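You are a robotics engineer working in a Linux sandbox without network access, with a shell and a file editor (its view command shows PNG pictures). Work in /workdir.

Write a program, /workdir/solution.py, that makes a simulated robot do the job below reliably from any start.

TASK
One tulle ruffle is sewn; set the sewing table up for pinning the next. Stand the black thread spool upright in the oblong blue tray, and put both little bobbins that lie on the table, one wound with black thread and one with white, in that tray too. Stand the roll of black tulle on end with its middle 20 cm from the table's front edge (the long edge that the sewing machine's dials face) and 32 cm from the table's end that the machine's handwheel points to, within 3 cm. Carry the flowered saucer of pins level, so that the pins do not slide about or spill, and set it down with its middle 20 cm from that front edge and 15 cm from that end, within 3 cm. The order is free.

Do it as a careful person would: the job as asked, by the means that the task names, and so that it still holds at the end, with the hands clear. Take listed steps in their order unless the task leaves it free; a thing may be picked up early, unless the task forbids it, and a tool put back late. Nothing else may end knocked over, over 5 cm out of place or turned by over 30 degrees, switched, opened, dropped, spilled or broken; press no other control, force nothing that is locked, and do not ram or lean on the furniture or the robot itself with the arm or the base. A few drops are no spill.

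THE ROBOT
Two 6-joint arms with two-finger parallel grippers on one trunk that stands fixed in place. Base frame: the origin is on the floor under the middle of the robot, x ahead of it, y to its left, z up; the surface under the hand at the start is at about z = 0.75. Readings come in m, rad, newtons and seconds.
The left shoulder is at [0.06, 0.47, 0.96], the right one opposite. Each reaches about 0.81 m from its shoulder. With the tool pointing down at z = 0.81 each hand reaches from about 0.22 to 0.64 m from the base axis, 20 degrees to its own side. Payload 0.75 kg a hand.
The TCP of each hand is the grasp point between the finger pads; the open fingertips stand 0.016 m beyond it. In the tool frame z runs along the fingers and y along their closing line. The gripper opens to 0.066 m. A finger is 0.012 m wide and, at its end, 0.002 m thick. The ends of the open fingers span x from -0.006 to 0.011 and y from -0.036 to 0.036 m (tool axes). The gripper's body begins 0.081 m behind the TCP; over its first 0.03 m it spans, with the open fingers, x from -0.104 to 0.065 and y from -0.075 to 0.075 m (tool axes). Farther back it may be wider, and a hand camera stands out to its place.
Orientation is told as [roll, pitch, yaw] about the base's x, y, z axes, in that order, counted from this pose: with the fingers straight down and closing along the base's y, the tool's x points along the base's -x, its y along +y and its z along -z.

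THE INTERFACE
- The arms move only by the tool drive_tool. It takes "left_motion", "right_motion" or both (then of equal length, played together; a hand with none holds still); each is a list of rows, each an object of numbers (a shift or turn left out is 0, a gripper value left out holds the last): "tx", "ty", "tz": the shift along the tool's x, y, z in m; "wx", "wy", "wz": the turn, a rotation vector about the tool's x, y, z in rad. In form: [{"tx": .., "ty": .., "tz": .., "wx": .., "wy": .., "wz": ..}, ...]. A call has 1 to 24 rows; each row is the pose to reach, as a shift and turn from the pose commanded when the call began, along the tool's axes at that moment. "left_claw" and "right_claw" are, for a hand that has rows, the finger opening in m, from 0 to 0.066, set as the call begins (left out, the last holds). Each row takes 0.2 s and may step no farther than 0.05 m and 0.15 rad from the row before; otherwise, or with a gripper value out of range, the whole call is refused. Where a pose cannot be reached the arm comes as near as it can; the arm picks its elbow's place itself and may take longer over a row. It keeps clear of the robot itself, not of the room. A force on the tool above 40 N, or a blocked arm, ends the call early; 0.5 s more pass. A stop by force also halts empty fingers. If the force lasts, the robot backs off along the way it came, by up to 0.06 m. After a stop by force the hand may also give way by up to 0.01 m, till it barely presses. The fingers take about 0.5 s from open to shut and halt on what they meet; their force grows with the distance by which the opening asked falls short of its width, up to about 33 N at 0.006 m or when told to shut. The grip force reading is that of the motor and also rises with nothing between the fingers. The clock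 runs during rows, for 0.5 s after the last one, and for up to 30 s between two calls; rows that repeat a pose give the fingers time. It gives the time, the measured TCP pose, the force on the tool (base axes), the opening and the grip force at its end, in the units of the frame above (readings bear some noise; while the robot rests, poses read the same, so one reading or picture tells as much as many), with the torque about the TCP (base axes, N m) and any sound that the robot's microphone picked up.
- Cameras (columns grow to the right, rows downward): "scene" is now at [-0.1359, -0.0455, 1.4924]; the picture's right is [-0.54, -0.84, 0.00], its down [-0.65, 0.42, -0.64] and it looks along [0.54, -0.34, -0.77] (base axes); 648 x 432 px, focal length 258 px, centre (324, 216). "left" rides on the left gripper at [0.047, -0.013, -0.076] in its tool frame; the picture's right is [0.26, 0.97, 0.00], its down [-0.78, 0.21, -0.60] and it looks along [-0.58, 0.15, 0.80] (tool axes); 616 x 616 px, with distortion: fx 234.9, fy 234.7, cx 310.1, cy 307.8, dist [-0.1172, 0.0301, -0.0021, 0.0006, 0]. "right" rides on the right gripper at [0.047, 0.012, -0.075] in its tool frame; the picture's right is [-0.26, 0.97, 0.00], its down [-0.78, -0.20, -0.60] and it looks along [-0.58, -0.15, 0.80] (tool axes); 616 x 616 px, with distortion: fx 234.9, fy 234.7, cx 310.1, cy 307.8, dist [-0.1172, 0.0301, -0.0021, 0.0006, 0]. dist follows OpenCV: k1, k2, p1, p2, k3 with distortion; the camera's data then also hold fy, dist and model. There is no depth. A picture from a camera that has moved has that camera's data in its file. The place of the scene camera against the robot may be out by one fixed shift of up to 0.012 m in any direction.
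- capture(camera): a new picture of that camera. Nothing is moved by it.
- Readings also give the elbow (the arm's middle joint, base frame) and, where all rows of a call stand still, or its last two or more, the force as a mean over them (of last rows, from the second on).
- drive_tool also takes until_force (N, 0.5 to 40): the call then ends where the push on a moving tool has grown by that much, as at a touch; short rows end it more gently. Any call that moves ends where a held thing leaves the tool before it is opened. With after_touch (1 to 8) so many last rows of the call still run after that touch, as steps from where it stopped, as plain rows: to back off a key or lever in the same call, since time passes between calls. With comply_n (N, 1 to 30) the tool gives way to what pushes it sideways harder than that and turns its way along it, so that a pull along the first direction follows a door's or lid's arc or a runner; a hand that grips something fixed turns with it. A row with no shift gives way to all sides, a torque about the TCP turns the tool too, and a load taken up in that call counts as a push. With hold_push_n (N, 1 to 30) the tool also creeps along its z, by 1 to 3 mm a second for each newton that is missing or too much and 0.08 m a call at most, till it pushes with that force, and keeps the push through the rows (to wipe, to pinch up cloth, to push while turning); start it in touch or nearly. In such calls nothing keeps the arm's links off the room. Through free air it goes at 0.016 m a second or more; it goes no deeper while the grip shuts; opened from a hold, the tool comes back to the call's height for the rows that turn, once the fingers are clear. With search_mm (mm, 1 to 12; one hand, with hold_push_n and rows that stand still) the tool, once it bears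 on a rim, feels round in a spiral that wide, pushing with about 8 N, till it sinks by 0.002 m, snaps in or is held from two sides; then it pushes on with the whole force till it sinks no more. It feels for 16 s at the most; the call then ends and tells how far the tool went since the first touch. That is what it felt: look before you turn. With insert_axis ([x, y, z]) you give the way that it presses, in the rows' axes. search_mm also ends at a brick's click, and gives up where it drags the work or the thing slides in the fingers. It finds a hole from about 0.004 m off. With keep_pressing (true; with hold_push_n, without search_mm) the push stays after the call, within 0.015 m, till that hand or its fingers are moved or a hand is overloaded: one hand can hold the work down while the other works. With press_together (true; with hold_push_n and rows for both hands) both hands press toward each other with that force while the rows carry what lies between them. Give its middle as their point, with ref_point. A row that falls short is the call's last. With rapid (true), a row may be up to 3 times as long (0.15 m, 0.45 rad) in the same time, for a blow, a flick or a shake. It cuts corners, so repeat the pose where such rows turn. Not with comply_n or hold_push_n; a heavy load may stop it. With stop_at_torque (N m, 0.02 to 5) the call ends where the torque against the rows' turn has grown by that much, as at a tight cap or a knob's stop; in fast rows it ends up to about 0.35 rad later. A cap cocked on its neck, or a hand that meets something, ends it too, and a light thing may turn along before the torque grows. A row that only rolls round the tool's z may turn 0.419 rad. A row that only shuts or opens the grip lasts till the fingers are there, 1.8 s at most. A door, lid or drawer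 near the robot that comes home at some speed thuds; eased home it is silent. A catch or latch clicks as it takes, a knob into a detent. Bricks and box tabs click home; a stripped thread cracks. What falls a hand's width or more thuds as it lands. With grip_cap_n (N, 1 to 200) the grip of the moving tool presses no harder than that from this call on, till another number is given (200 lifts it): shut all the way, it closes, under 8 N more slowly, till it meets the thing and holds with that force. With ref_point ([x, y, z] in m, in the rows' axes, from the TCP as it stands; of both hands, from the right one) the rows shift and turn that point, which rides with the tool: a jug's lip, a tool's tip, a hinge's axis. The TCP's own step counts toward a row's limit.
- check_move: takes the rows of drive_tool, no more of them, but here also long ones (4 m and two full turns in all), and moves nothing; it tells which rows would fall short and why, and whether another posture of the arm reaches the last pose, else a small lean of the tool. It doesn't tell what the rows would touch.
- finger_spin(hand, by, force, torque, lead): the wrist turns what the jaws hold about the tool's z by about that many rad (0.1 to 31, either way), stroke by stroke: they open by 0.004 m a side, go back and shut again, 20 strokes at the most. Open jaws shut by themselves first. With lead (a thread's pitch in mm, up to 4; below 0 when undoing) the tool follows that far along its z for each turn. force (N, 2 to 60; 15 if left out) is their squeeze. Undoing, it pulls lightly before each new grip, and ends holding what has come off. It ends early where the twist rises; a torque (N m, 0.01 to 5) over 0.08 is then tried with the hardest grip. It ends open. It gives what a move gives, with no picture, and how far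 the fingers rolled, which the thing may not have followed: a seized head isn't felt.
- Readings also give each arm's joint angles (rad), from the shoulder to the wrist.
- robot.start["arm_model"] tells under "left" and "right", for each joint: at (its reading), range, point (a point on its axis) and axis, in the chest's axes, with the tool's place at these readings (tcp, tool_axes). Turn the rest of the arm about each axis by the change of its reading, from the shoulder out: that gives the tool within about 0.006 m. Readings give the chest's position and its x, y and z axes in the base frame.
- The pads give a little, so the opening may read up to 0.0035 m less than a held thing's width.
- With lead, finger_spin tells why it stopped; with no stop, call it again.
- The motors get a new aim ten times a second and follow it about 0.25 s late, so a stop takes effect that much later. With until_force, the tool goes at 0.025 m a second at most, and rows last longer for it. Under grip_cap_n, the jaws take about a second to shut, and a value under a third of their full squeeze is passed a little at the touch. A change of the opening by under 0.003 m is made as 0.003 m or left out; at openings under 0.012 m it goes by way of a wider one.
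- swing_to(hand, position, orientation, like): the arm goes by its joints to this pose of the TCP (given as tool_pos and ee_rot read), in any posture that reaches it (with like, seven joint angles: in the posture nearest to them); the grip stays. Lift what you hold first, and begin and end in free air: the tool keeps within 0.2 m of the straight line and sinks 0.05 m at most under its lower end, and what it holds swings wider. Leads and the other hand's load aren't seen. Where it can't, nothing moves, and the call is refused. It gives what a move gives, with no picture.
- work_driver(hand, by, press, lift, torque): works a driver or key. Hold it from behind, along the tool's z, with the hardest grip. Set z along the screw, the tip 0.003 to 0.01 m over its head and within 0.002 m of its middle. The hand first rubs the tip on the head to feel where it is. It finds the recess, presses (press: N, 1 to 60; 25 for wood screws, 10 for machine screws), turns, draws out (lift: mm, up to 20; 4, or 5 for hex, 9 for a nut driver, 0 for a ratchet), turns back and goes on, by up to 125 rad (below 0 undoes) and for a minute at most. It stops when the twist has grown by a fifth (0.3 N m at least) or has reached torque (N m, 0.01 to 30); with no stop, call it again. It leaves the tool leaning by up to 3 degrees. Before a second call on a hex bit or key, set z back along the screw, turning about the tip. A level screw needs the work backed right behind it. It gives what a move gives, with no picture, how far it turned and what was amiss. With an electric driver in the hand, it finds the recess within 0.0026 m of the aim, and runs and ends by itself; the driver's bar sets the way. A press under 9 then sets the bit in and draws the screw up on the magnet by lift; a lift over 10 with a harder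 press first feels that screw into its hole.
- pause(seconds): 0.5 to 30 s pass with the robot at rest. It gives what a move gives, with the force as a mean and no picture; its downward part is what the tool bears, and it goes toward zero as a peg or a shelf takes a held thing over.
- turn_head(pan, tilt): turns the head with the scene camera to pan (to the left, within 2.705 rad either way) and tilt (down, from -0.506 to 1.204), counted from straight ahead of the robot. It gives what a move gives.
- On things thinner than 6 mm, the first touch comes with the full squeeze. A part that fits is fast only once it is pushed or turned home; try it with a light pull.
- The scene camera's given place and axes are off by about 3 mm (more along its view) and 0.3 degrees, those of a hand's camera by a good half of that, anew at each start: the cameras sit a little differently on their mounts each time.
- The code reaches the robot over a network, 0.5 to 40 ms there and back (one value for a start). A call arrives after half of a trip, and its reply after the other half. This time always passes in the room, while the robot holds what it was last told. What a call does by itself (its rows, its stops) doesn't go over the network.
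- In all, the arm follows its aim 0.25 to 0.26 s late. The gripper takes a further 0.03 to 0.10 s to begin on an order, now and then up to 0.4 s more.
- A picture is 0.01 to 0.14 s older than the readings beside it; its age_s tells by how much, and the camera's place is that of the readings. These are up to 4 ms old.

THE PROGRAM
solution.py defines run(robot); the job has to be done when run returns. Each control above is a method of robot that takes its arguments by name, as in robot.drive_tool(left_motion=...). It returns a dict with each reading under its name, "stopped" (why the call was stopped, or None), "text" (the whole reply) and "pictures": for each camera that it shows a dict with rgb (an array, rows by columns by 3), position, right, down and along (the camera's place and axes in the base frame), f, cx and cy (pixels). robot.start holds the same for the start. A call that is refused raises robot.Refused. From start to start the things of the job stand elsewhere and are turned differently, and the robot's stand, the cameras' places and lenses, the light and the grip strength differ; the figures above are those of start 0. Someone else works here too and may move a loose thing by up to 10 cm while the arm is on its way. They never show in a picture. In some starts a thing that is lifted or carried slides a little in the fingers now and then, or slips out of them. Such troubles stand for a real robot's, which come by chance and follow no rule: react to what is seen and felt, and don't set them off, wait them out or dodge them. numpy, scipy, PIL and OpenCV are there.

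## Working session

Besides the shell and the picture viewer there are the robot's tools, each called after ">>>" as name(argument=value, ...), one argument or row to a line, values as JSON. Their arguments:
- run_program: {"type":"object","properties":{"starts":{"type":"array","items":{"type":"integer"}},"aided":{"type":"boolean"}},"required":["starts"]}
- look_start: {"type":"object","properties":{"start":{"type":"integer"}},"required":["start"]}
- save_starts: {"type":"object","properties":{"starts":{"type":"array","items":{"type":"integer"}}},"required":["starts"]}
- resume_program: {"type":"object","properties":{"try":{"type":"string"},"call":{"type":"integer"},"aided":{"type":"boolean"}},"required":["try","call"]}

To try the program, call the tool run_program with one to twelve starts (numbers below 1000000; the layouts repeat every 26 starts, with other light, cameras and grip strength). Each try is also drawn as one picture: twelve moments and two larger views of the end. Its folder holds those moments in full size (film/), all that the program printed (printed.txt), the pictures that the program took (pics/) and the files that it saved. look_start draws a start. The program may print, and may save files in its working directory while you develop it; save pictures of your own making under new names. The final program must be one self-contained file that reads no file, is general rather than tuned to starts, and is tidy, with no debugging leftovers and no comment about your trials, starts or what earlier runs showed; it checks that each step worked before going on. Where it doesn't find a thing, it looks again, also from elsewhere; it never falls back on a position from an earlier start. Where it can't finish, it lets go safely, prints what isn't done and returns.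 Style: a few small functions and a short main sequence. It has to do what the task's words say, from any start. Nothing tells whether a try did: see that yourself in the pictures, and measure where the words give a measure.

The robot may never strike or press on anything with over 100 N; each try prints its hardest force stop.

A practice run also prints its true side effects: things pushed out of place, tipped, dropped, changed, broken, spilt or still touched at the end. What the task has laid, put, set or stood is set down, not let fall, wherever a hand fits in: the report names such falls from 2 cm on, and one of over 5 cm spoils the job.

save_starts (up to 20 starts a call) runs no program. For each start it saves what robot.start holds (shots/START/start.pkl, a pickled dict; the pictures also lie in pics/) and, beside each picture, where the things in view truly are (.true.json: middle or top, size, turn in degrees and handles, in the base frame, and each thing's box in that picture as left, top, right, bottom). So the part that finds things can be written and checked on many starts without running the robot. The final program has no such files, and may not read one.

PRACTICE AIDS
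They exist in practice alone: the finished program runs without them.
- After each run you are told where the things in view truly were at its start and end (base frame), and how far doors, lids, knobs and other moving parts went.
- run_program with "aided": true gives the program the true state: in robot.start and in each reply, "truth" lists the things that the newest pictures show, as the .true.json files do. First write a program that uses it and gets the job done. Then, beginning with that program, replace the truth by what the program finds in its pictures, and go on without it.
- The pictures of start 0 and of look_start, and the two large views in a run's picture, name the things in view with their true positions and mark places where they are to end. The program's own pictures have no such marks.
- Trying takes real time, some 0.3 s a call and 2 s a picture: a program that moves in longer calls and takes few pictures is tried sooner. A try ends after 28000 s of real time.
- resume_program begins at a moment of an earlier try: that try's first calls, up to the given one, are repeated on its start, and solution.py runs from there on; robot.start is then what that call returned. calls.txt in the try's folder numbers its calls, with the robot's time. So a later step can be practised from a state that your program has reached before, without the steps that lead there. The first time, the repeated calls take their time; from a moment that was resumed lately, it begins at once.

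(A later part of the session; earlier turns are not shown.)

```bash
cd /workdir && cat src/30_arm.py src/40_plan.py src/50_table.py
```

```text
# ---------------------------------------------------------------- arms

class Arm:
    """One arm. Its joints stick within a band round their aims, so the aims are set ahead by that band."""

    JOINTS = [0, 1, 3, 4, 5, 6]

    def __init__(self, robot, side):
        self.robot, self.side = robot, side
        self.sign = 1 if side == "left" else -1
        model, chest = robot.start["arm_model"][side], np.array(robot.start["chest position"])
        self.zero, self.limits, points, axes = (np.array(model[k])[self.JOINTS] for k in ("at", "range", "point", "axis"))
        self.points, self.axes = points + chest, unit(axes)
        self.home = model["tcp"] + chest, Rotation.from_matrix(np.transpose(model["tool_axes"])).as_matrix()
        self.shoulder = self.points[1]
        self.read(robot.start)
        self.aim, self.edge, self.load = self.q, np.zeros(6), None

    def read(self, reply):
        self.pos = np.array(reply[self.side + "_tool_pos"])
        self.rot = Rotation.from_euler("xyz", reply[self.side + "_ee_rot"]).as_matrix() @ TOOL_DOWN
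        self.width = reply[self.side + "_gripper_width"]
        angles = np.array(reply[self.side + "_joint angles"])[self.JOINTS]
        exact = self.inverse(self.pos, self.rot, angles, margin=-1)
        self.q = exact if exact is not None and np.abs(exact - angles).max() < 0.03 else angles

    def forward(self, q):
        """The tool's place, axes and Jacobian at joint angles q."""
        rot, shift, axes, points = np.eye(3), np.zeros(3), [], []
        for axis, point, angle in zip(self.axes, self.points, q - self.zero):
            axes.append(rot @ axis)
            points.append(rot @ point + shift)
            rot = rot @ turn(axis * angle)
            shift = points[-1] - rot @ point
        pos, axes = rot @ self.home[0] + shift, np.array(axes)
        return pos, rot @ self.home[1], np.c_[np.cross(axes, pos - points), axes].T

    def inverse(self, pos, rot, q, margin):
        """Joint angles near q for a pose; None if there are none that far within the joints' limits."""
        for _ in range(30):
            now_pos, now_rot, jacobian = self.forward(q)
            miss = np.r_[pos - now_pos, turn_between(now_rot, rot)]
            if np.abs(miss).max() < 1e-5:
                free = np.minimum(q - self.limits[:, 0], self.limits[:, 1] - q)
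                return q if free.min() > margin and free[2] > 3 * margin else None
            step = np.linalg.solve(jacobian.T @ jacobian + 1e-6 * np.eye(6), jacobian.T @ miss)
            q = q + step * min(1, 0.4 / np.abs(step).max())
        return None

    def bearing(self, place):
        return math.atan2(place[1] - self.shoulder[1], place[0] - self.shoulder[0])

    def attitude(self):
        """The heading and lean that the tool has now."""
        bearing = self.bearing(self.pos)
        heading = bearing + math.remainder(math.atan2(-self.rot[0, 1], self.rot[1, 1]) - bearing, math.tau)
        return heading, math.atan2(self.rot[:, 2] @ along(heading), -self.rot[2, 2])

    def stretch(self, pos, rot):
        """How far the wrist would be from the shoulder, as a share of the arm's length."""
        upper, fore, hand = length(np.diff([*self.points[[1, 2, 4]], self.home[0]], axis=0))
        return length(pos - hand * rot[..., 2] - self.shoulder) / (upper + fore)

    def posture(self, pos, rot, margin=0.08):
        """Joint angles for a pose, with the elbow up and the wrist not flipped; None if it is out of reach."""
        q = np.array([0.0, 0.4, 1.2, 0.0, 1.4, 0.0])
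        q[0] = self.bearing(self.forward(q)[0]) - self.bearing(pos)
        path = self.line(self.forward(q)[:2], (pos, rot), q, (0.25, 0.5, 0.75))
        return path and self.inverse(pos, rot, path[-1], margin)

    def band(self, q):
        """By how much an aim leads its joint: the middle and half width of the band (rad)."""
        pos, rot, _ = self.forward(q)
        lever = length((pos - 0.11 * rot[:, 2] - self.shoulder)[:2])
        return (np.array([0, -45 * (lever - 0.25), -2, 0, -1, 0]) / 1000,
                np.array([5, 11 + 54 * lever, 13, 4, 7, 4]) / 2000)

    def line(self, start, end, q, fractions):
        """Joint angles along the straight line between two poses; None if it leaves the arm's reach."""
        twist, path = turn_between(start[1], end[1]), []
        for t in fractions:
            q = self.inverse(start[0] + (end[0] - start[0]) * t, turn(twist * t) @ start[1], q, margin=0.02)
            if q is None:
                return None
            path.append(q)
        return path

    def lead(self, path):
        """The aims that make the joints follow a path."""
        middle, half = self.band(self.q)
        extra = np.clip(self.aim - self.q - middle - self.edge * half, -0.02, 0.02)
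        anchor, aims = self.q, []
        for q in path:
            moves = np.abs(q - anchor) > 0.001
            self.edge, anchor = np.where(moves, np.sign(q - anchor), self.edge), np.where(moves, q, anchor)
            middle, half = self.band(q)
            aims.append(q + middle + self.edge * half + extra)
        return aims

    def drive(self, aims, opening=None, **options):
        pos, rot, _ = self.forward(self.aim)
        rows = []
        for aim in aims:
            to_pos, to_rot, _ = self.forward(aim)
            row = np.r_[(to_pos - pos) @ rot, turn_between(rot, to_rot) @ rot]
            rows.append(dict(zip(("tx", "ty", "tz", "wx", "wy", "wz"), row.tolist())))
        options[self.side + "_motion"] = rows
        if opening is not None:
            options[self.side + "_claw"] = float(opening)
        self.arrive(self.robot.drive_tool(**options), aims[-1])

    def arrive(self, reply, aim):
        self.read(reply)
        self.aim = aim
        if reply["stopped"] or "out of reach" in reply["text"] or np.abs(aim - self.q).max() > 0.1:
            self.aim, self.edge = self.q, np.zeros(6)
            raise Setback(f"the {self.side} arm did not get there ({reply['stopped'] or 'it fell short'})")

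    def glide(self, pos, rot=None, step=0.022, **options):
        """Go straight to a pose, gently at both ends, by at most step (m) a row."""
        rot = self.rot if rot is None else rot
        twist = turn_between(self.rot, rot)
        count = math.ceil(1.5 * max(length(pos - self.pos), 0.25 * length(twist)) / step) + 2
        if count > 24:
            self.glide((self.pos + pos) / 2, turn(twist / 2) @ self.rot, step, **options)
            return self.glide(pos, rot, step, **options)
        t = np.arange(1, count + 1) / count
        path = self.line((self.pos, self.rot), (pos, rot), self.q, t * t * (3 - 2 * t))
        if path is None:
            raise Setback(f"the way is out of the {self.side} arm's reach")
        return self.drive(self.lead(path), **options)

    def swing(self, pos, rot):
        """Go by the joints to a pose."""
        q = self.posture(pos, rot)
        if q is None:
            raise Setback(f"the pose is out of the {self.side} arm's reach")
        self.edge = np.zeros(6)
        angles = Rotation.from_matrix(rot @ TOOL_DOWN).as_euler("xyz")
        self.arrive(self.robot.swing_to(hand=self.side, position=pos.tolist(), orientation=angles.tolist(),
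                                        like=np.insert(q, 2, 0.0).tolist()), q)

    def fingers(self, opening, rows=4, **options):
        self.drive([self.aim] * rows, opening, **options)


# ---------------------------------------------------------------- keeping clear

Block = namedtuple("Block", "centre half yaw radius top bottom", defaults=[0.0])  # an upright box with rounded corners
BASE_PLATE = Block((-0.1, 0.0), (0.28, 0.6), 0.0, 0.008, 0.84)  # with the margin that the robot keeps to itself
BARE_PLATE = BASE_PLATE._replace(radius=0.0, bottom=0.78)  # as a last resort, slanting fingertips fit under its edge


def block_of(kind, place):
    return Block(place[:2], (0.0, 0.0), 0.0, SIZES[kind][0], TABLE_Z + SIZES[kind][1])


def tray_walls(tray):
    axes, inner = turn(UP * tray.yaw)[:2, :2], TRAY_HALF - TRAY_WALL / 2
    return [Block(tray.foot[:2] + axes @ (inner * side), inner * np.abs(side[::-1]), tray.yaw, TRAY_WALL / 2, TABLE_Z + TRAY_HEIGHT)
            for side in np.array([(1, 0), (-1, 0), (0, 1), (0, -1)])]


def gaps(points, blocks, most=0.06):
    """How far each point is from the nearest block, up to `most`; below 0 within one."""
    least = np.full(points.shape[:-1], most)
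    x, y, z = np.moveaxis(points, -1, 0)
    for block in blocks:
        cos, sin, _ = along(block.yaw)
        span = np.abs([[cos, sin], [sin, cos]]) @ block.half + block.radius + most
        near = (z < block.top + most) & (np.abs(x - block.centre[0]) < span[0]) & (np.abs(y - block.centre[1]) < span[1])
        dx, dy = x[near] - block.centre[0], y[near] - block.centre[1]
        u, v = np.abs(dx * cos + dy * sin) - block.half[0], np.abs(dy * cos - dx * sin) - block.half[1]
        beside = signed_distance(u, v) - block.radius
        least[near] = np.minimum(least[near], signed_distance(beside, np.maximum(z[near] - block.top, block.bottom - z[near])))
    return least


def signed_distance(u, v):
    """Distance from the quadrant in which both are below 0."""
    return np.hypot(np.maximum(u, 0), np.maximum(v, 0)) + np.minimum(np.maximum(u, v), 0)


def hand_points(opening):
    """Points on the fingers, their rail, the motor, the camera and the wrist, in the tool's axes."""
    sections = ((0.016, 0.002, 0.0055), (0.008, 0.006, 0.007), (0.0, 0.009, 0.0085), (-0.01, 0.012, 0.011), (-0.02, 0.015, 0.014),
                (-0.03, 0.018, 0.017), (-0.04, 0.021, 0.02), (-0.055, 0.024, 0.024), (-0.07, 0.027, 0.028))
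    points = [(PAD_X + x * half, side * (opening / 2 + y * thick), z) for z, thick, half in sections
              for x in (-1, 0, 1) for y in (0, 1) for side in (-1, 1)]
    for xs, y, zs in (((-0.03, 0.03), 0.075, (-0.081, -0.12)), ((-0.104, -0.04), 0.025, (-0.085, -0.15)),
                      ((0.045, 0.065), 0.025, (-0.076, -0.1)), ((-0.04, 0.04), 0.03, (-0.16, -0.22))):
        points += [(a, b, z) for a in np.linspace(*xs, 3) for b in np.linspace(-y, y, round(y * 80) + 1) for z in zs]
    return np.array(points)


Load = namedtuple("Load", "kind top up")  # a held thing: the middle of its top and its axis, in the tool's axes


def load_points(load):
    radius, height = SIZES[load.kind]
    disc = load.top + np.r_[around(16), around(5) / 2] @ level_axes(load.up) * radius
    return np.r_[disc, disc - load.up * height]


def clearance(pos, rot, shape, blocks):
    """The least gap of a shape that rides on the tool, less what the unsure tilt of the hand may take of it."""
    return (gaps(pos[..., None, :] + shape @ np.swapaxes(rot, -1, -2), blocks, 0.025) - 0.05 * length(shape)).min(-1)


Stance = namedtuple("Stance", "cost pos heading lean")


def best_stance(arm, tops, costs, load, lean, shape, blocks, heading_cost):
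    """The pose with the most room that brings the load's top to one of these places; None if there is none.
    A hand that already holds the load puts up with a little less than was planned."""
    least_gap, most_stretch = (-0.005, MAX_STRETCH + 0.015) if arm.load else (-0.002, MAX_STRETCH)
    options = []
    for heading in arm.bearing(tops.mean(0)) + np.radians(np.arange(-108, 109, 12)):
        rot = tool_axes(heading, lean)
        pos = tops - rot @ load.top
        stretch = np.maximum(arm.stretch(pos + 0.06 * UP, rot), arm.stretch(pos + 0.06 * backward(rot), rot))
        if stretch.min() > most_stretch:
            continue
        gap = clearance(pos, rot, shape, blocks)
        cost = (costs + 8 * np.maximum(1 - gap / 0.012, 0) ** 2 + (lean / 0.3) ** 2 + heading_cost(heading)
                + 30 * np.maximum(stretch - 0.85, 0) + 0.1 * (heading - arm.bearing(tops[0])) ** 2)
        options += [Stance(cost[i], pos[i], heading, lean) for i in np.flatnonzero((gap > least_gap) & (stretch < most_stretch))]
    for stance in sorted(options, key=lambda option: option.cost)[:12]:
        rot = tool_axes(stance.heading, lean)
        if all(arm.posture(stance.pos + backward(rot) * rise, rot) is not None for rise in (0, 0.08)):
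            return stance
    return None


def travel(arm, pos, heading, lean, shape, blocks, lowest, step=0.035):
    """Take the tool to a pose by the lowest way that is clear, but not below the height `lowest`."""
    turns = np.linspace(arm.attitude(), (heading, lean), 17)
    rots = np.array([tool_axes(*attitude) for attitude in turns])
    aside = np.cross(UP, pos - arm.pos) / max(length((pos - arm.pos)[:2]), 0.1)
    ways = []
    for rise in (0, 0.02, 0.045, 0.08, 0.13, 0.19):
        for detour in (0, 0.05, -0.05, 0.1, -0.1):
            way = np.linspace(*(at(p, max(p[2], lowest + rise)) for p in (arm.pos, pos)), 17)
            way += np.outer(1 - np.abs(np.linspace(-1, 1, 17)), aside * detour)
            gap, stretch = clearance(way, rots, shape, blocks).min(), arm.stretch(way, rots).max()
            if stretch < 0.99:
                ways.append((20 * max(0.015 - gap, 0) + 3 * max(stretch - MAX_STRETCH, 0) + rise + 0.3 * abs(detour), way, detour))
    if not ways:
        raise Setback(f"no way there for the {arm.side} arm")
    _, way, detour = min(ways, key=lambda option: option[0])
    if way[0, 2] > arm.pos[2] + 0.004:
        arm.glide(way[0], step=step)
    if detour or abs(turns[-1, 0] - turns[0, 0]) > 2:
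        arm.glide(way[8], rots[8], step)
    arm.glide(way[-1], rots[-1], step)
    if way[-1, 2] > pos[2] + 0.001:
        arm.glide(pos, rots[-1], step / 2)


# ---------------------------------------------------------------- the table and what is on it

SMALL_AREA = np.array([0.15, -0.5]), np.array([0.62, 0.48])
LARGE_AREA = np.array([0.15, -0.68]), np.array([0.98, 0.12])
EDGE_INSET, SLANT_NOISE = 0.004, 0.015  # an edge shows this far out in a picture (m), and up to this much aslant (rad)
CARRY_HEIGHT = 0.018
# Poses from which a hand looks for small things: side, x, y, heading and lean (degrees). The first three give an overview.
LOOKOUTS = (("left", 0.31, 0.22, 0, 8), ("left", 0.3, 0.06, 0, 0), ("right", 0.3, -0.16, 0, 0), ("right", 0.3, -0.06, 40, 0),
            ("right", 0.26, -0.12, 80, -15), ("right", 0.45, -0.2, 20, 15), ("right", 0.33, -0.3, 0, 0),
            ("left", 0.3, 0.12, -80, -15), ("left", 0.34, 0.18, -80, 15), ("left", 0.34, 0.18, -40, -15),
            ("left", 0.42, 0.24, 40, -15), ("left", 0.34, 0.33, 0, 0))
Sight = namedtuple("Sight", "view tray loose inside")


class Table:
    """The robot at the table, and where it last saw each thing. Things in the tray are kept in the tray's axes."""

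    def __init__(self, robot):
        self.robot = robot
        self.arms = {side: Arm(robot, side) for side in ("right", "left")}
        self.corner = self.tray = self.roll = self.saucer = self.head = None
        self.loose, self.contents = [], []
        self.shunned, self.lookouts = [], itertools.cycle(LOOKOUTS)

    def place(self, from_front, from_end):
        foot, yaw = self.corner
        return foot + turn(UP * yaw) @ (from_front, from_end, 0)

    def from_tray(self, local):
        return self.tray.foot + local @ turn(UP * self.tray.yaw).T

    def to_tray(self, point):
        return (point - self.tray.foot) @ turn(UP * self.tray.yaw)

    def blocks(self, but=None, plate=BASE_PLATE):
        """What is in the way, apart from the thing whose top is at `but`."""
        things = [(thing.kind, thing.top) for thing in self.loose] + [("roll", self.roll), ("saucer", self.saucer)]
        blocks = [plate] + [block_of(kind, top) for kind, top in things if top is not None and top is not but]
        if self.tray:
            blocks += tray_walls(self.tray) + [block_of(thing.kind, self.from_tray(thing.top)) for thing in self.contents]
        return blocks

    def move(self, arm, pos, heading, lean):
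        """Travel with one arm, the other being parked."""
        self.park(self.arms["left" if arm.side == "right" else "right"])
        self.travel(arm, pos, heading, lean)

    def travel(self, arm, pos, heading, lean):
        """A load is carried slowly and low, an empty hand above the small things."""
        shape, load = hand_points(arm.width), arm.load
        if load:
            lowest = TABLE_Z + CARRY_HEIGHT + SIZES[load.kind][1] - load.top @ load.up
            travel(arm, pos, heading, lean, np.r_[shape, load_points(load)], self.blocks(), lowest, 0.018)
        else:
            travel(arm, pos, heading, lean, shape, self.blocks(), TABLE_Z + 0.11)

    def park(self, arm, swing=False):
        pos = np.array([0.25, 0.56 * arm.sign, 1.02])
        heading = arm.bearing(pos)
        if swing:
            arm.swing(pos, tool_axes(heading, 0))
        elif length(arm.pos - pos) > 0.04:
            self.travel(arm, pos, heading, 0)

    def scene(self, pan, tilt):
        if self.head != (pan, tilt):
            self.robot.turn_head(pan=pan, tilt=tilt)
            self.head = pan, tilt
        return capture(self.robot, "scene")

    def look(self, arm):
        """Bring the tray and the small things up to date from a hand's picture. Returns the picture and what it shows."""
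        view = capture(self.robot, arm.side)
        reach = 0.06 + view.pos[2] - TABLE_Z
        low, high = np.maximum(arm.pos[:2] - reach, SMALL_AREA[0]), np.minimum(arm.pos[:2] + reach, SMALL_AREA[1])
        tray = find_tray(view, low, high, self.tray) if not self.tray or length((arm.pos - self.tray.foot)[:2]) < 0.11 else None
        self.tray = tray or self.tray
        loose, inside = [], []
        for thing in find_small(view, low, high):
            if arm.load and length(unit(thing.top - view.pos) - unit(arm.pos + arm.rot @ arm.load.top - view.pos)) < 0.12:
                continue
            if not self.tray or (np.abs(self.to_tray(thing.top)[:2]) > TRAY_HALF).any():
                loose.append(thing)
            elif tray:
                inside.append(thing._replace(top=self.to_tray(thing.top)))
        self.loose, self.contents = merged(self.loose, loose, 0.05), merged(self.contents, inside, 0.02)
        return Sight(view, tray, self.loose[:len(loose)], self.contents[:len(inside)])


def merged(old, new, within):
    """The newly seen things, then those of the old that they don't stand for."""
    fresh, matches = list(new), {}
    pairs = sorted((length((a.top - b.top)[:2]) + 0.025 * ({a.wanted, b.wanted} == {True, False}), i, j)
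                   for i, a in enumerate(new) for j, b in enumerate(old) if a.kind == b.kind)
    for distance, i, j in pairs:
        if distance < within and j not in matches and i not in matches.values():
            matches[j] = i
            if new[i].wanted is None:
                fresh[i] = new[i]._replace(wanted=old[j].wanted)
    return fresh + [thing for j, thing in enumerate(old) if j not in matches]


def park_arms(table, swing=False):
    for arm in table.arms.values():
        table.park(arm, swing)
    return True


def survey(table, need):
    """Look over the table with the head's camera, from other angles too while need() gives None. Returns need()."""
    park_arms(table)
    for pan, tilt in ((-0.35, 0.85), (-0.1, 0.95), (-0.6, 0.75)):
        view = table.scene(pan, tilt)
        table.tray = table.tray or find_tray(view, *SMALL_AREA)
        saucer = find_saucer(view, *LARGE_AREA)
        table.saucer = saucer and view.onto(saucer.centre, TABLE_Z + SIZES["saucer"][1])
        table.roll = spot_roll(view, *LARGE_AREA)
        if need() is not None:
            break
    return need()


def find_corner(table):
    """Where the table's front edge meets its end, as the head's camera sees them, and how the table is turned."""
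    survey(table, lambda: table.roll)
    front = end = None
    for pan, tilt in ((-0.35, 0.85), (-0.6, 0.75), (-0.15, 0.7)):
        end = end or find_table_edge(table.scene(pan, tilt), (0.35, -0.85), (0.9, -0.2), TABLE_Z, 1)
    for y, pan, tilt in ((0.22, 0.9, 0.75), (0.1, 1.1, 0.65), (0.35, 0.7, 0.85)):
        if not front:
            table.move(table.arms["left"], np.array([0.31, y, 0.95]), 0, 0.25)
            front = find_table_edge(table.scene(pan, tilt), (0.0, 0.72), (0.4, 1.1), TABLE_Z - TOP_THICKNESS, 0)
    if not (front and end):
        raise Setback("the table's edges were not found")
    yaw = end[1] if abs(end[1]) > SLANT_NOISE else 0.0
    back, leftward = along(yaw), along(yaw + np.pi / 2)
    table.corner = at(back * (front[0] @ back + EDGE_INSET) + leftward * (end[0] @ leftward + EDGE_INSET), TABLE_Z), yaw
    return True
```

```bash
cd /workdir && cat src/60_handle.py src/70_tray.py src/80_large.py src/90_main.py
```

```text
# ---------------------------------------------------------------- picking up and setting down

# How a thing is taken from above: the fingers' opening, the point of the tool that goes to the thing's axis, how far
# under the thing's top that is, the grip's force, and the opening to let go.
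Grasp = namedtuple("Grasp", "opening point depth force release")
GRASPS = {"bobbin": Grasp(0.038, (PAD_X, 0, 0.011), 0.004, 7, 0.029),
          "spool": Grasp(0.046, (PAD_X, 0, 0.004), 0.019, 12, 0.04),
          "roll": Grasp(0.045, (PAD_X, 0.0285, 0), 0.010, 20, 0.045)}
HELD_WIDTHS = {"bobbin": (0.016, 0.024), "spool": (0.021, 0.031), "roll": (0.018, 0.034), "saucer": (0.001, 0.008)}
LEANS = np.radians([0, 8, -8, 16, -16, 24, -24, -32])  # the last one only to reach under the base plate's edge


def planned_load(kind, lean):
    up = UP @ tool_axes(0, lean)
    return Load(kind, GRASPS[kind].point + up * (GRASPS[kind].depth - 0.004 * abs(math.sin(lean))), up)


def pick_stance(table, arm, kind, top, lean):
    """Where to stand for a pick. Headings that were tried in vain are shunned."""
    def heading_cost(heading):
        return 0.5 * min(heading + 0.2, 0) ** 2 + 2 * sum(abs(heading - other) < 0.6 for other in table.shunned)

    tops, load, shape = at(top, TABLE_Z + SIZES[kind][1])[None], planned_load(kind, lean), hand_points(GRASPS[kind].opening)
    return (best_stance(arm, tops, 0, load, lean, shape, table.blocks(top), heading_cost)
            or best_stance(arm, tops, 15, load, lean, shape, table.blocks(top, BARE_PLATE), heading_cost))


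def put_stance(table, arm, load, feet, costs, lean, heading, but=None):
    """Where to stand to set a load down on one of these places, turning it as little as may be."""
    shape = np.r_[hand_points(GRASPS[load.kind].release), load_points(load)]
    return best_stance(arm, feet + UP * SIZES[load.kind][1], costs, load, lean, shape, table.blocks(but),
                       lambda other: 0.2 * (other - heading) ** 2) if len(feet) else None


Transfer = namedtuple("Transfer", "cost arm pick end")


def plan_transfer(table, kind, top, places):
    """The arm and stance for a pick after which that arm can also set the thing down, and where its top ends; or None."""
    plans = []
    for lean in LEANS if kind == "bobbin" else LEANS[:-1]:
        for arm in table.arms.values():
            bar = min((plan.cost for plan in plans), default=np.inf) - (lean / 0.3) ** 2
            pick, load = pick_stance(table, arm, kind, top, lean), planned_load(kind, lean)
            put = pick and pick.cost < bar and put_stance(table, arm, load, *places, lean, pick.heading, but=top)
            if put:
                plans.append(Transfer(pick.cost + put.cost, arm, pick, put.pos + tool_axes(put.heading, lean) @ load.top))
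    return min(plans, key=lambda plan: plan.cost, default=None)


def holds(arm):
    low, high = HELD_WIDTHS[arm.load.kind]
    return low < arm.width < high


def check_grip(arm):
    if not holds(arm):
        raise Setback(f"the {arm.load.kind} is not in the fingers")


def come_down(arm, load, top, rot, stops, locate):
    """Come down on a thing along the fingers, looking anew at each stop. Returns where its top is."""
    for rise, slack, most in stops:
        for attempt in range(3):
            if rise < stops[0][0] or attempt:
                arm.glide(top - rot @ load.top + backward(rot) * rise, rot, 0.012)
            seen = locate(top)
            moved = np.inf if seen is None else length((seen - top)[:2])
            if load.kind == "roll" and rise == 0 and moved > 0.03:  # the finger in its core hides it
                break
            if moved > most:
                raise Setback(f"the {load.kind} is not where it was")
            top = seen
            miss = top - rot @ load.top - arm.pos
            if length(miss - backward(rot) * miss[2] if rise else miss) < slack:
                break
    return top


def pick_up(table, arm, kind, top, stance, locate):
    """Take a thing; locate(top) tells where its top is now. If it is gone, back off and look from a little farther."""
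    grasp, load, rot = GRASPS[kind], planned_load(kind, stance.lean), tool_axes(stance.heading, stance.lean)
    clear = 0.028 - grasp.point[2] + grasp.depth
    stops = ((clear + 0.045, 0.015, 0.035), (clear, 0.004, 0.012), (0, 0.003, 0.012))  # height, slack, most it may have moved
    above = stance.pos + backward(rot) * stops[0][0]
    table.shunned.append(stance.heading)
    table.move(arm, above, stance.heading, stance.lean)
    arm.fingers(grasp.opening, 2)
    try:
        top = come_down(arm, load, top, rot, stops, locate)
    except Setback:
        arm.glide(arm.pos + backward(rot) * (above[2] - arm.pos[2]), step=0.012)
        arm.glide(arm.pos + 0.03 * (UP + along(stance.heading)), opening=0.066)
        locate(top)
        raise
    arm.fingers(0.0, 6, grip_cap_n=grasp.force)
    measured = (top - arm.pos) @ arm.rot
    arm.load = load._replace(top=np.array([measured[0], load.top[1], measured[2]]))
    check_grip(arm)
    table.shunned.clear()
    return top


def lower(arm, pos, rot):
    """Go down to a pose and on in small steps, till the load is borne; then take the last push off."""
    arm.glide(pos + UP * 0.004, rot, 0.006)
    for _ in range(5):
        aim, height = arm.aim, arm.pos[2]
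        arm.glide(at(pos, height - 0.0035), rot, 0.004)
        if arm.pos[2] > height - 0.0012:
            arm.drive([aim])
            break


def let_go(arm):
    """Open a little and rise clear of what was held. Returns where its top is."""
    top, opening, arm.load = arm.pos + arm.rot @ arm.load.top, GRASPS[arm.load.kind].release, None
    arm.fingers(opening, 4)
    arm.glide(arm.pos + backward(arm.rot) * 0.06, step=0.01)
    return top


def free_places(table, kind, centre, spread, but=None):
    """Places on the table round a centre, with a cost for their distance from it."""
    feet = plane(centre[:2] - spread, centre[:2] + spread + 0.001, TABLE_Z, spread / 3).reshape(-1, 3)
    tray = [Block(table.tray.foot[:2], TRAY_HALF, table.tray.yaw, 0.0, TABLE_Z + TRAY_HEIGHT)] if table.tray else []
    room = np.minimum(gaps(feet, table.blocks(but) + tray), (feet - table.place(0, 0))[:, :2].min(1) - 0.02)
    feet = feet[room > SIZES[kind][0] + 0.01]
    return feet, 10 * length((feet - centre)[:, :2]) / max(spread / 0.09, 0.3)


def set_on_table(table, arm, places):
    """Stand the load on one of these places. Returns where its top is."""
    heading, lean = arm.attitude()
    stance = put_stance(table, arm, arm.load, *places, lean, heading)
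    if not stance:
        raise Setback(f"there is no room for the {arm.load.kind}")
    table.move(arm, stance.pos + UP * CARRY_HEIGHT, stance.heading, lean)
    check_grip(arm)
    lower(arm, stance.pos, tool_axes(stance.heading, lean))
    return let_go(arm)


# ---------------------------------------------------------------- bobbins and spool

RELAY = np.array([0.3, 0.0, TABLE_Z])  # both hands reach the table round here
TRAY_LOOKS = ((0, 0.02), (0.6, 0.045), (-0.6, 0.03), (0, 0.055))  # the hand's swivel, and how far beyond the tray it is


def look_from(table, arm, pos, heading, lean):
    table.move(arm, pos, heading, lean)
    if not arm.load and arm.width < 0.06:
        arm.fingers(0.066, 2)
    return table.look(arm)


def look_out(table, need, most=len(LOOKOUTS)):
    """Go from one lookout to the next while need() gives None. Returns need()."""
    for _ in range(most):
        if need() is None:
            side, x, y, *attitude = next(table.lookouts)
            look_from(table, table.arms[side], np.array([x, y, 0.95]), *np.radians(attitude))
    return need()


def look_into_tray(table, arm, swivel, beyond):
    """Look at the tray from a little beyond it, where the fingers don't hide it; at a far one, with the hand leant."""
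    heading = max(arm.bearing(table.tray.foot), -0.3) + swivel
    for lean in np.radians([0, 8, 16, 24, 32]):
        pos = at(table.tray.foot, TABLE_Z + 0.13) + (beyond - 0.12 * lean) * along(heading)
        if arm.stretch(pos, tool_axes(heading, lean)) < MAX_STRETCH:
            return look_from(table, arm, pos, heading, lean)
    return Sight(None, None, [], [])


def tray_places(table, kind):
    """Places on the tray's floor, with a cost. Bobbins keep away from the place that is meant for the spool."""
    local = plane((-0.012, -0.03), (0.0121, 0.0301), TABLE_Z, 0.003).reshape(-1, 3) * [1, 1, 0] + UP * TRAY_FLOOR
    off = length(local[:, :2] - (-0.006, 0))
    return table.from_tray(local), 10 * np.maximum(1 - off / 0.035, 0) if kind == "bobbin" else 5 * off


def measure_load(arm, view):
    """See where a bobbin or spool sits in the fingers."""
    top = arm.pos + arm.rot @ arm.load.top
    for seen in find_flanges(view, top - 0.02, top + 0.02, top[2], SIZES[arm.load.kind][0])[:1]:
        arm.load = arm.load._replace(top=(seen - arm.pos) @ arm.rot)


def put_in_tray(table, arm):
    """Carry the load over the tray, look at both, and set it down on the floor."""
    (heading, lean), kind, seen_from_above = arm.attitude(), arm.load.kind, None
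    for attempt, look in enumerate(TRAY_LOOKS):
        stance = put_stance(table, arm, arm.load, *tray_places(table, kind), lean, heading)
        if not stance:
            raise Setback(f"the {arm.side} hand finds no room in the tray")
        heading, rot = stance.heading, tool_axes(stance.heading, lean)
        spot = table.to_tray(stance.pos + rot @ arm.load.top)
        sight = look_from(table, arm, stance.pos + UP * 0.024, heading, lean)
        check_grip(arm)
        measure_load(arm, sight.view)
        pos = table.from_tray(spot) - rot @ arm.load.top
        if (sight.tray or seen_from_above) and length(pos - stance.pos) < 0.018:
            arm.glide(pos + UP * 0.02, rot, 0.01)
            lower(arm, pos, rot)
            measure_load(arm, capture(table.robot, arm.side))
            if table.to_tray(arm.pos + arm.rot @ arm.load.top)[2] < spot[2] + 0.007 + 0.0015 * attempt:
                table.contents.append(Thing(kind, table.to_tray(let_go(arm)), True))
                return
            arm.glide(arm.pos + UP * 0.02, rot, 0.006)
            sight = sight._replace(tray=None)
        seen_from_above = not sight.tray and look_into_tray(table, arm, *look).tray
    raise Setback(f"the {kind} did not get down to the tray's floor")


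def find_again(table, arm, kind, top):
    """Where the top of a bobbin or of the black spool is now, near where it was; None if it isn't seen there."""
    sight = table.look(arm)
    table.loose = [thing for thing in table.loose if thing.top is not top]
    near = [thing for thing in sight.loose if thing.kind == kind and length(thing.top - top) < 0.04]
    if near:
        return min((thing.top for thing in near if thing.wanted), key=lambda other: length(other - top), default=None)
    return next(iter(find_flanges(sight.view, top - 0.02, top + 0.02, top[2], SIZES[kind][0], 0.45)), None)


def plan_relay(table, kind, top, bar):
    """A transfer to the middle of the table, if that and the next one to the tray cost clearly less than bar."""
    relay = bar > 6 and plan_transfer(table, kind, top, free_places(table, kind, RELAY, 0.12, but=top))
    onward = relay and plan_transfer(table, kind, relay.end, tray_places(table, kind))
    return relay if onward and relay.cost + onward.cost + 3.5 < bar else None


def fetch(table, thing):
    """Take a bobbin or the spool to the tray, or first to where the other hand reaches it. False if no hand can."""
    kind, top, _ = thing
    direct = plan_transfer(table, kind, top, tray_places(table, kind))
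    relay = plan_relay(table, kind, top, direct.cost if direct else np.inf)
    if not (direct or relay):
        return False
    _, arm, stance, end = relay or direct
    top = pick_up(table, arm, kind, top, stance, lambda near: find_again(table, arm, kind, near))
    table.loose = [other for other in table.loose if other.top is not top]
    arm.glide(arm.pos + backward(arm.rot) * CARRY_HEIGHT, step=0.008)
    if relay:
        table.loose.append(thing._replace(top=set_on_table(table, arm, free_places(table, kind, end, 0.009))))
    else:
        put_in_tray(table, arm)
    return True


def missing_from_tray(table):
    """The kinds of thing that the tray still lacks, as seen from several sides if need be."""
    arms = sorted(table.arms.values(), key=lambda arm: length(arm.shoulder - table.tray.foot) + 0.1 * length(arm.pos - table.tray.foot))
    expected, seen, found = len(table.contents), [], False
    for arm, look in itertools.product(arms, TRAY_LOOKS):
        sight = look_into_tray(table, arm, *look)
        seen, found = merged(seen, sight.inside, 0.02), found or sight.tray
        if found and len(seen) >= (3 if any(thing.kind == "spool" for thing in seen) else expected):
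            break
    table.contents = seen
    if not found:
        table.tray = None
        raise Setback("the tray is not where it was")
    count = {kind: sum(thing.kind == kind and thing.wanted is not False for thing in seen) for kind in ("bobbin", "spool")}
    return ["bobbin"] * (2 - count["bobbin"]) + ["spool"] * (1 - count["spool"])


def loose_of(table, kind):
    return [thing for thing in table.loose if thing.kind == kind and thing.wanted]


def fill_tray(table):
    """True if the tray holds all three things; else fetch one of them."""
    if not table.loose and not table.contents:
        look_out(table, lambda: None, 3)
    if not (table.tray or survey(table, lambda: table.tray) or look_out(table, lambda: table.tray)):
        raise Setback("the tray was not found")
    missing = missing_from_tray(table)
    if missing:
        look_out(table, lambda: loose_of(table, missing[0]) or None)
        if any(fetch(table, thing) for kind in dict.fromkeys(missing) for thing in loose_of(table, kind)):
            return False
    table.loose = [thing for thing in table.loose if not thing.wanted]
    if missing:
        raise Setback(f"no {missing[0]} was found that a hand gets at")
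    return True


# ---------------------------------------------------------------- roll and saucer

NEAR_ENOUGH = 0.015  # what the head's camera may show of the 3 cm allowed


def hand_goal(goal, seen_by_head, seen_by_hand):
    """A goal as the hand has to aim for it: the head and the hand see the same thing a little apart."""
    return goal + at(seen_by_hand - seen_by_head, 0)


def place_roll(table):
    """True if the roll stands at its place; else take it there, with one finger in its core."""
    seen, goal = survey(table, lambda: table.roll), table.place(0.2, 0.32)
    if seen is None:
        raise Setback("the roll was not found")
    if length((seen - goal)[:2]) < NEAR_ENOUGH:
        return True
    plan = plan_transfer(table, "roll", seen, free_places(table, "roll", goal, 0.009, but=seen))
    if not plan:
        raise Setback("no hand gets the roll to its place")
    _, arm, stance, _ = plan

    def locate(top):
        circle = find_roll(capture(table.robot, arm.side), top - 0.13, top + 0.13)
        table.roll = circle.centre if circle else table.roll
        return circle and circle.centre

    top = pick_up(table, arm, "roll", seen, stance, locate)
    table.roll = None
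    arm.glide(arm.pos + UP * CARRY_HEIGHT, step=0.006)
    table.roll = set_on_table(table, arm, free_places(table, "roll", hand_goal(goal, seen, top), 0.009))
    return False


# The fingers take the saucer's sloping wall, one above the other. It hangs level when they point down by RIM_SLOPE;
# on the table they point down by RIM_DIP more, so that their rail stays clear of it.
RIM_SLOPE, RIM_DIP, RIM_OPENING = math.radians(32), math.radians(4.5), 0.022
# On the way to the rim: how far short of it and above it the hand stops to look, and how nearly it has to be there.
RIM_STOPS = ((0.08, 0.04, 0.02), (0.045, 0, 0.004), (0, 0, 0.003))


def rim_pose(saucer, heading, dip=RIM_DIP, back=0.0, rise=0.0):
    """The pose with the saucer's wall between the fingers, or `back` m short of it."""
    level = turn(np.cross(UP, saucer.normal))
    rot = level @ tool_axes(heading, np.pi / 2 - RIM_SLOPE - dip, np.pi / 2)
    return saucer.centre - level @ (0.067 * along(heading) + 0.004 * UP) - rot @ (PAD_X, 0, back) + UP * rise, rot


def saucer_headings(table, arm, start, goal, firsts):
    """Headings for taking and leaving the saucer, between which the wrist stays bent and the hand clear."""
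    start, goal = (Circle(at(place, TABLE_Z + SIZES["saucer"][1]), UP, 1) for place in (start, goal))
    blocks, shape, options = table.blocks(but=table.saucer), hand_points(RIM_OPENING), []
    for first in firsts:
        q = arm.posture(*rim_pose(start, first), margin=0.02)
        for last in np.radians([75, 60, 90]) if q is not None else ():
            path = arm.line(rim_pose(start, first, 0), rim_pose(goal, last, 0), q, np.linspace(0, 1, 9))
            if path:
                poses = [arm.forward(angles)[:2] for angles in path] + [rim_pose(start, first, back=0.06), rim_pose(goal, last, back=0.06)]
                gap = min(clearance(*pose, shape, blocks) for pose in poses)
                bend = np.abs(np.array(path)[:, 4])
                options.append((100 * max(0.014 - gap, 0) + 3 * max(0.6 - bend.min(), 0) + 3 * max(bend.max() - 1.7, 0)
                                + 10 * max(arm.stretch(*poses[0]) - 0.88, 0) + 0.01 * len(options)
                                + 2 * sum(abs(first - other) < 0.1 for other in table.shunned), first, last))
    way = np.linspace(start.centre, goal.centre, 30)
    if not options or gaps(way, blocks, 0.1).min() < SIZES["saucer"][0] + 0.005:
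        raise Setback("there is no way for the saucer")
    return min(options)[1:]


def reach_saucer(table, arm, heading):
    """Come up to the saucer, looking anew at each stop, till its wall is between the fingers. Returns its rim."""
    saucer = Circle(table.saucer, UP, 1)
    for back, rise, slack in RIM_STOPS:
        for _ in range(3):
            arm.glide(*rim_pose(saucer, heading, back=back, rise=rise), 0.02 if rise else 0.008)
            view, centre = capture(table.robot, arm.side), saucer.centre
            saucer = find_saucer(view, centre - 0.15, centre + 0.15) if rise else follow_saucer(view, centre, saucer.normal)
            if not saucer or saucer.share < 0.55 or saucer.normal[2] < 0.98 or length(saucer.centre - centre) > (0.05 if rise else 0.016):
                raise Setback("the saucer is not where it was")
            if length(rim_pose(saucer, heading, back=back, rise=rise)[0] - arm.pos) < slack:
                break
    return saucer


def watch_saucer(table, arm):
    """See anew how the saucer sits in the fingers."""
    check_grip(arm)
    seen = follow_saucer(capture(table.robot, arm.side), arm.pos + arm.rot @ arm.load.top, arm.rot @ arm.load.up)
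    if seen.share > 0.5:
        arm.load = Load("saucer", (seen.centre - arm.pos) @ arm.rot, seen.normal @ arm.rot)


def carry_saucer(table, arm, saucer, goal, headings):
    """Pinch the saucer, lift it a little and carry it over the goal in short legs, levelling it for each."""
    pos, rot = rim_pose(saucer, headings[0], 0)
    way = at(goal, TABLE_Z + SIZES["saucer"][1]) - saucer.centre
    arm.load = Load("saucer", (saucer.centre - pos) @ rot, saucer.normal @ rot)
    arm.fingers(0.0, 4, grip_cap_n=10)
    arm.fingers(0.0, 2, grip_cap_n=200)
    for share in (0, *np.linspace(0, 1, 2 + int(length(way) / 0.13))):
        rot = tool_axes(np.interp(share, (0, 1), headings), np.pi / 2 - RIM_SLOPE, np.pi / 2)
        rot = turn(np.cross(rot @ arm.load.up, saucer.normal)) @ rot
        arm.glide(saucer.centre + way * share + UP * 0.018 - rot @ arm.load.top, rot, 0.011 if share else 0.004)
        watch_saucer(table, arm)
        if arm.load.top[2] > 0.068 and share < 1:
            raise Setback("the saucer is sliding out of the fingers")


def land_saucer(table, arm):
    """Lower the saucer, its far side first, till the table tips it back in the fingers or pries them open."""
    hang, width, dipped = arm.load.up, arm.width, arm.rot @ turn([RIM_DIP, 0, 0])
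    pos = at(arm.pos, TABLE_Z + SIZES["saucer"][1] - (arm.rot @ arm.load.top)[2])
    for rise in np.arange(0.016, -0.012, -0.0025):
        arm.glide(pos + UP * rise, dipped, 0.004)
        if arm.width < width + 0.0005:
            watch_saucer(table, arm)
        if arm.width >= width + 0.0005 or np.cross(hang, arm.load.up)[0] < -RIM_DIP / 2:
            return


def leave_saucer(table, arm):
    """Land the saucer if it is held, open the fingers bit by bit, draw them off its rim and park."""
    try:
        if arm.load and holds(arm):
            land_saucer(table, arm)
    finally:
        for opening in (0.0065, 0.0105, 0.015, RIM_OPENING) if arm.load else ():
            arm.fingers(opening, 2)
        arm.load = None
        if arm.pos[2] < TABLE_Z + 0.045:
            arm.glide(arm.pos - 0.045 * arm.rot[:, 2], step=0.008)
        arm.glide(at(arm.pos, 0.97), step=0.03)
        table.park(arm, swing=True)


def place_saucer(table):
    """True if the saucer is at its place; else take it there."""
    seen, goal, arm = survey(table, lambda: table.saucer), table.place(0.2, 0.15), table.arms["right"]
    if seen is None:
        raise Setback("the saucer was not found")
    if length((seen - goal)[:2]) < NEAR_ENOUGH:
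        return True
    first, _ = saucer_headings(table, arm, seen, goal, np.radians([45, 52, 38, 60, 30, 75, 90]))
    table.shunned.append(first)
    pos, rot = rim_pose(Circle(seen, UP, 1), first, back=RIM_STOPS[0][0])
    arm.fingers(RIM_OPENING, 2)
    arm.swing(at(pos, 0.97), rot)
    saucer = reach_saucer(table, arm, first)
    table.shunned.clear()
    goal = hand_goal(goal, seen, saucer.centre)
    carry_saucer(table, arm, saucer, goal, saucer_headings(table, arm, saucer.centre, goal, [first]))
    leave_saucer(table, arm)
    return False


# ---------------------------------------------------------------- the job

def recover(table):
    """Set down whatever is held and take the hands up."""
    for arm in table.arms.values():
        if arm.rot[2, 2] > -0.7:  # a hand is turned this far up only at the saucer
            leave_saucer(table, arm)
        elif arm.load and holds(arm):
            kind = arm.load.kind
            top = set_on_table(table, arm, free_places(table, kind, arm.pos, 0.09))
            if kind == "roll":
                table.roll = top
            else:
                table.loose.append(Thing(kind, top, True))
        elif arm.load:
            let_go(arm)
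        elif arm.pos[2] < TABLE_Z + 0.1:
            arm.glide(at(arm.pos, TABLE_Z + 0.11), step=0.012)


def persist(table, step):
    """Repeat a step till it finds its work done, recovering from setbacks. Returns how many goes that took, or None."""
    setbacks = 0
    for goes in range(1, 16):
        try:
            recover(table)
            if step(table):
                return goes
        except (Setback, table.robot.Refused, ValueError, cv2.error) as setback:
            print("Setback:", setback)
            setbacks += 1
            if setbacks > 6:
                break
    return None


def run(robot):
    table = Table(robot)
    persist(table, lambda table: park_arms(table, swing=True))
    steps = {"bobbins and spool into the tray": fill_tray, "roll to its place": place_roll, "saucer to its place": place_saucer}
    goes = dict.fromkeys(steps)
    if persist(table, find_corner):
        for _ in range(3):
            goes = {name: persist(table, step) for name, step in steps.items()}
            if set(goes.values()) <= {1, None}:
                break
    if not persist(table, park_arms):
        print("Not done: taking the hands clear")
    for name in steps:
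        if not goes[name]:
            print("Not done:", name)
```

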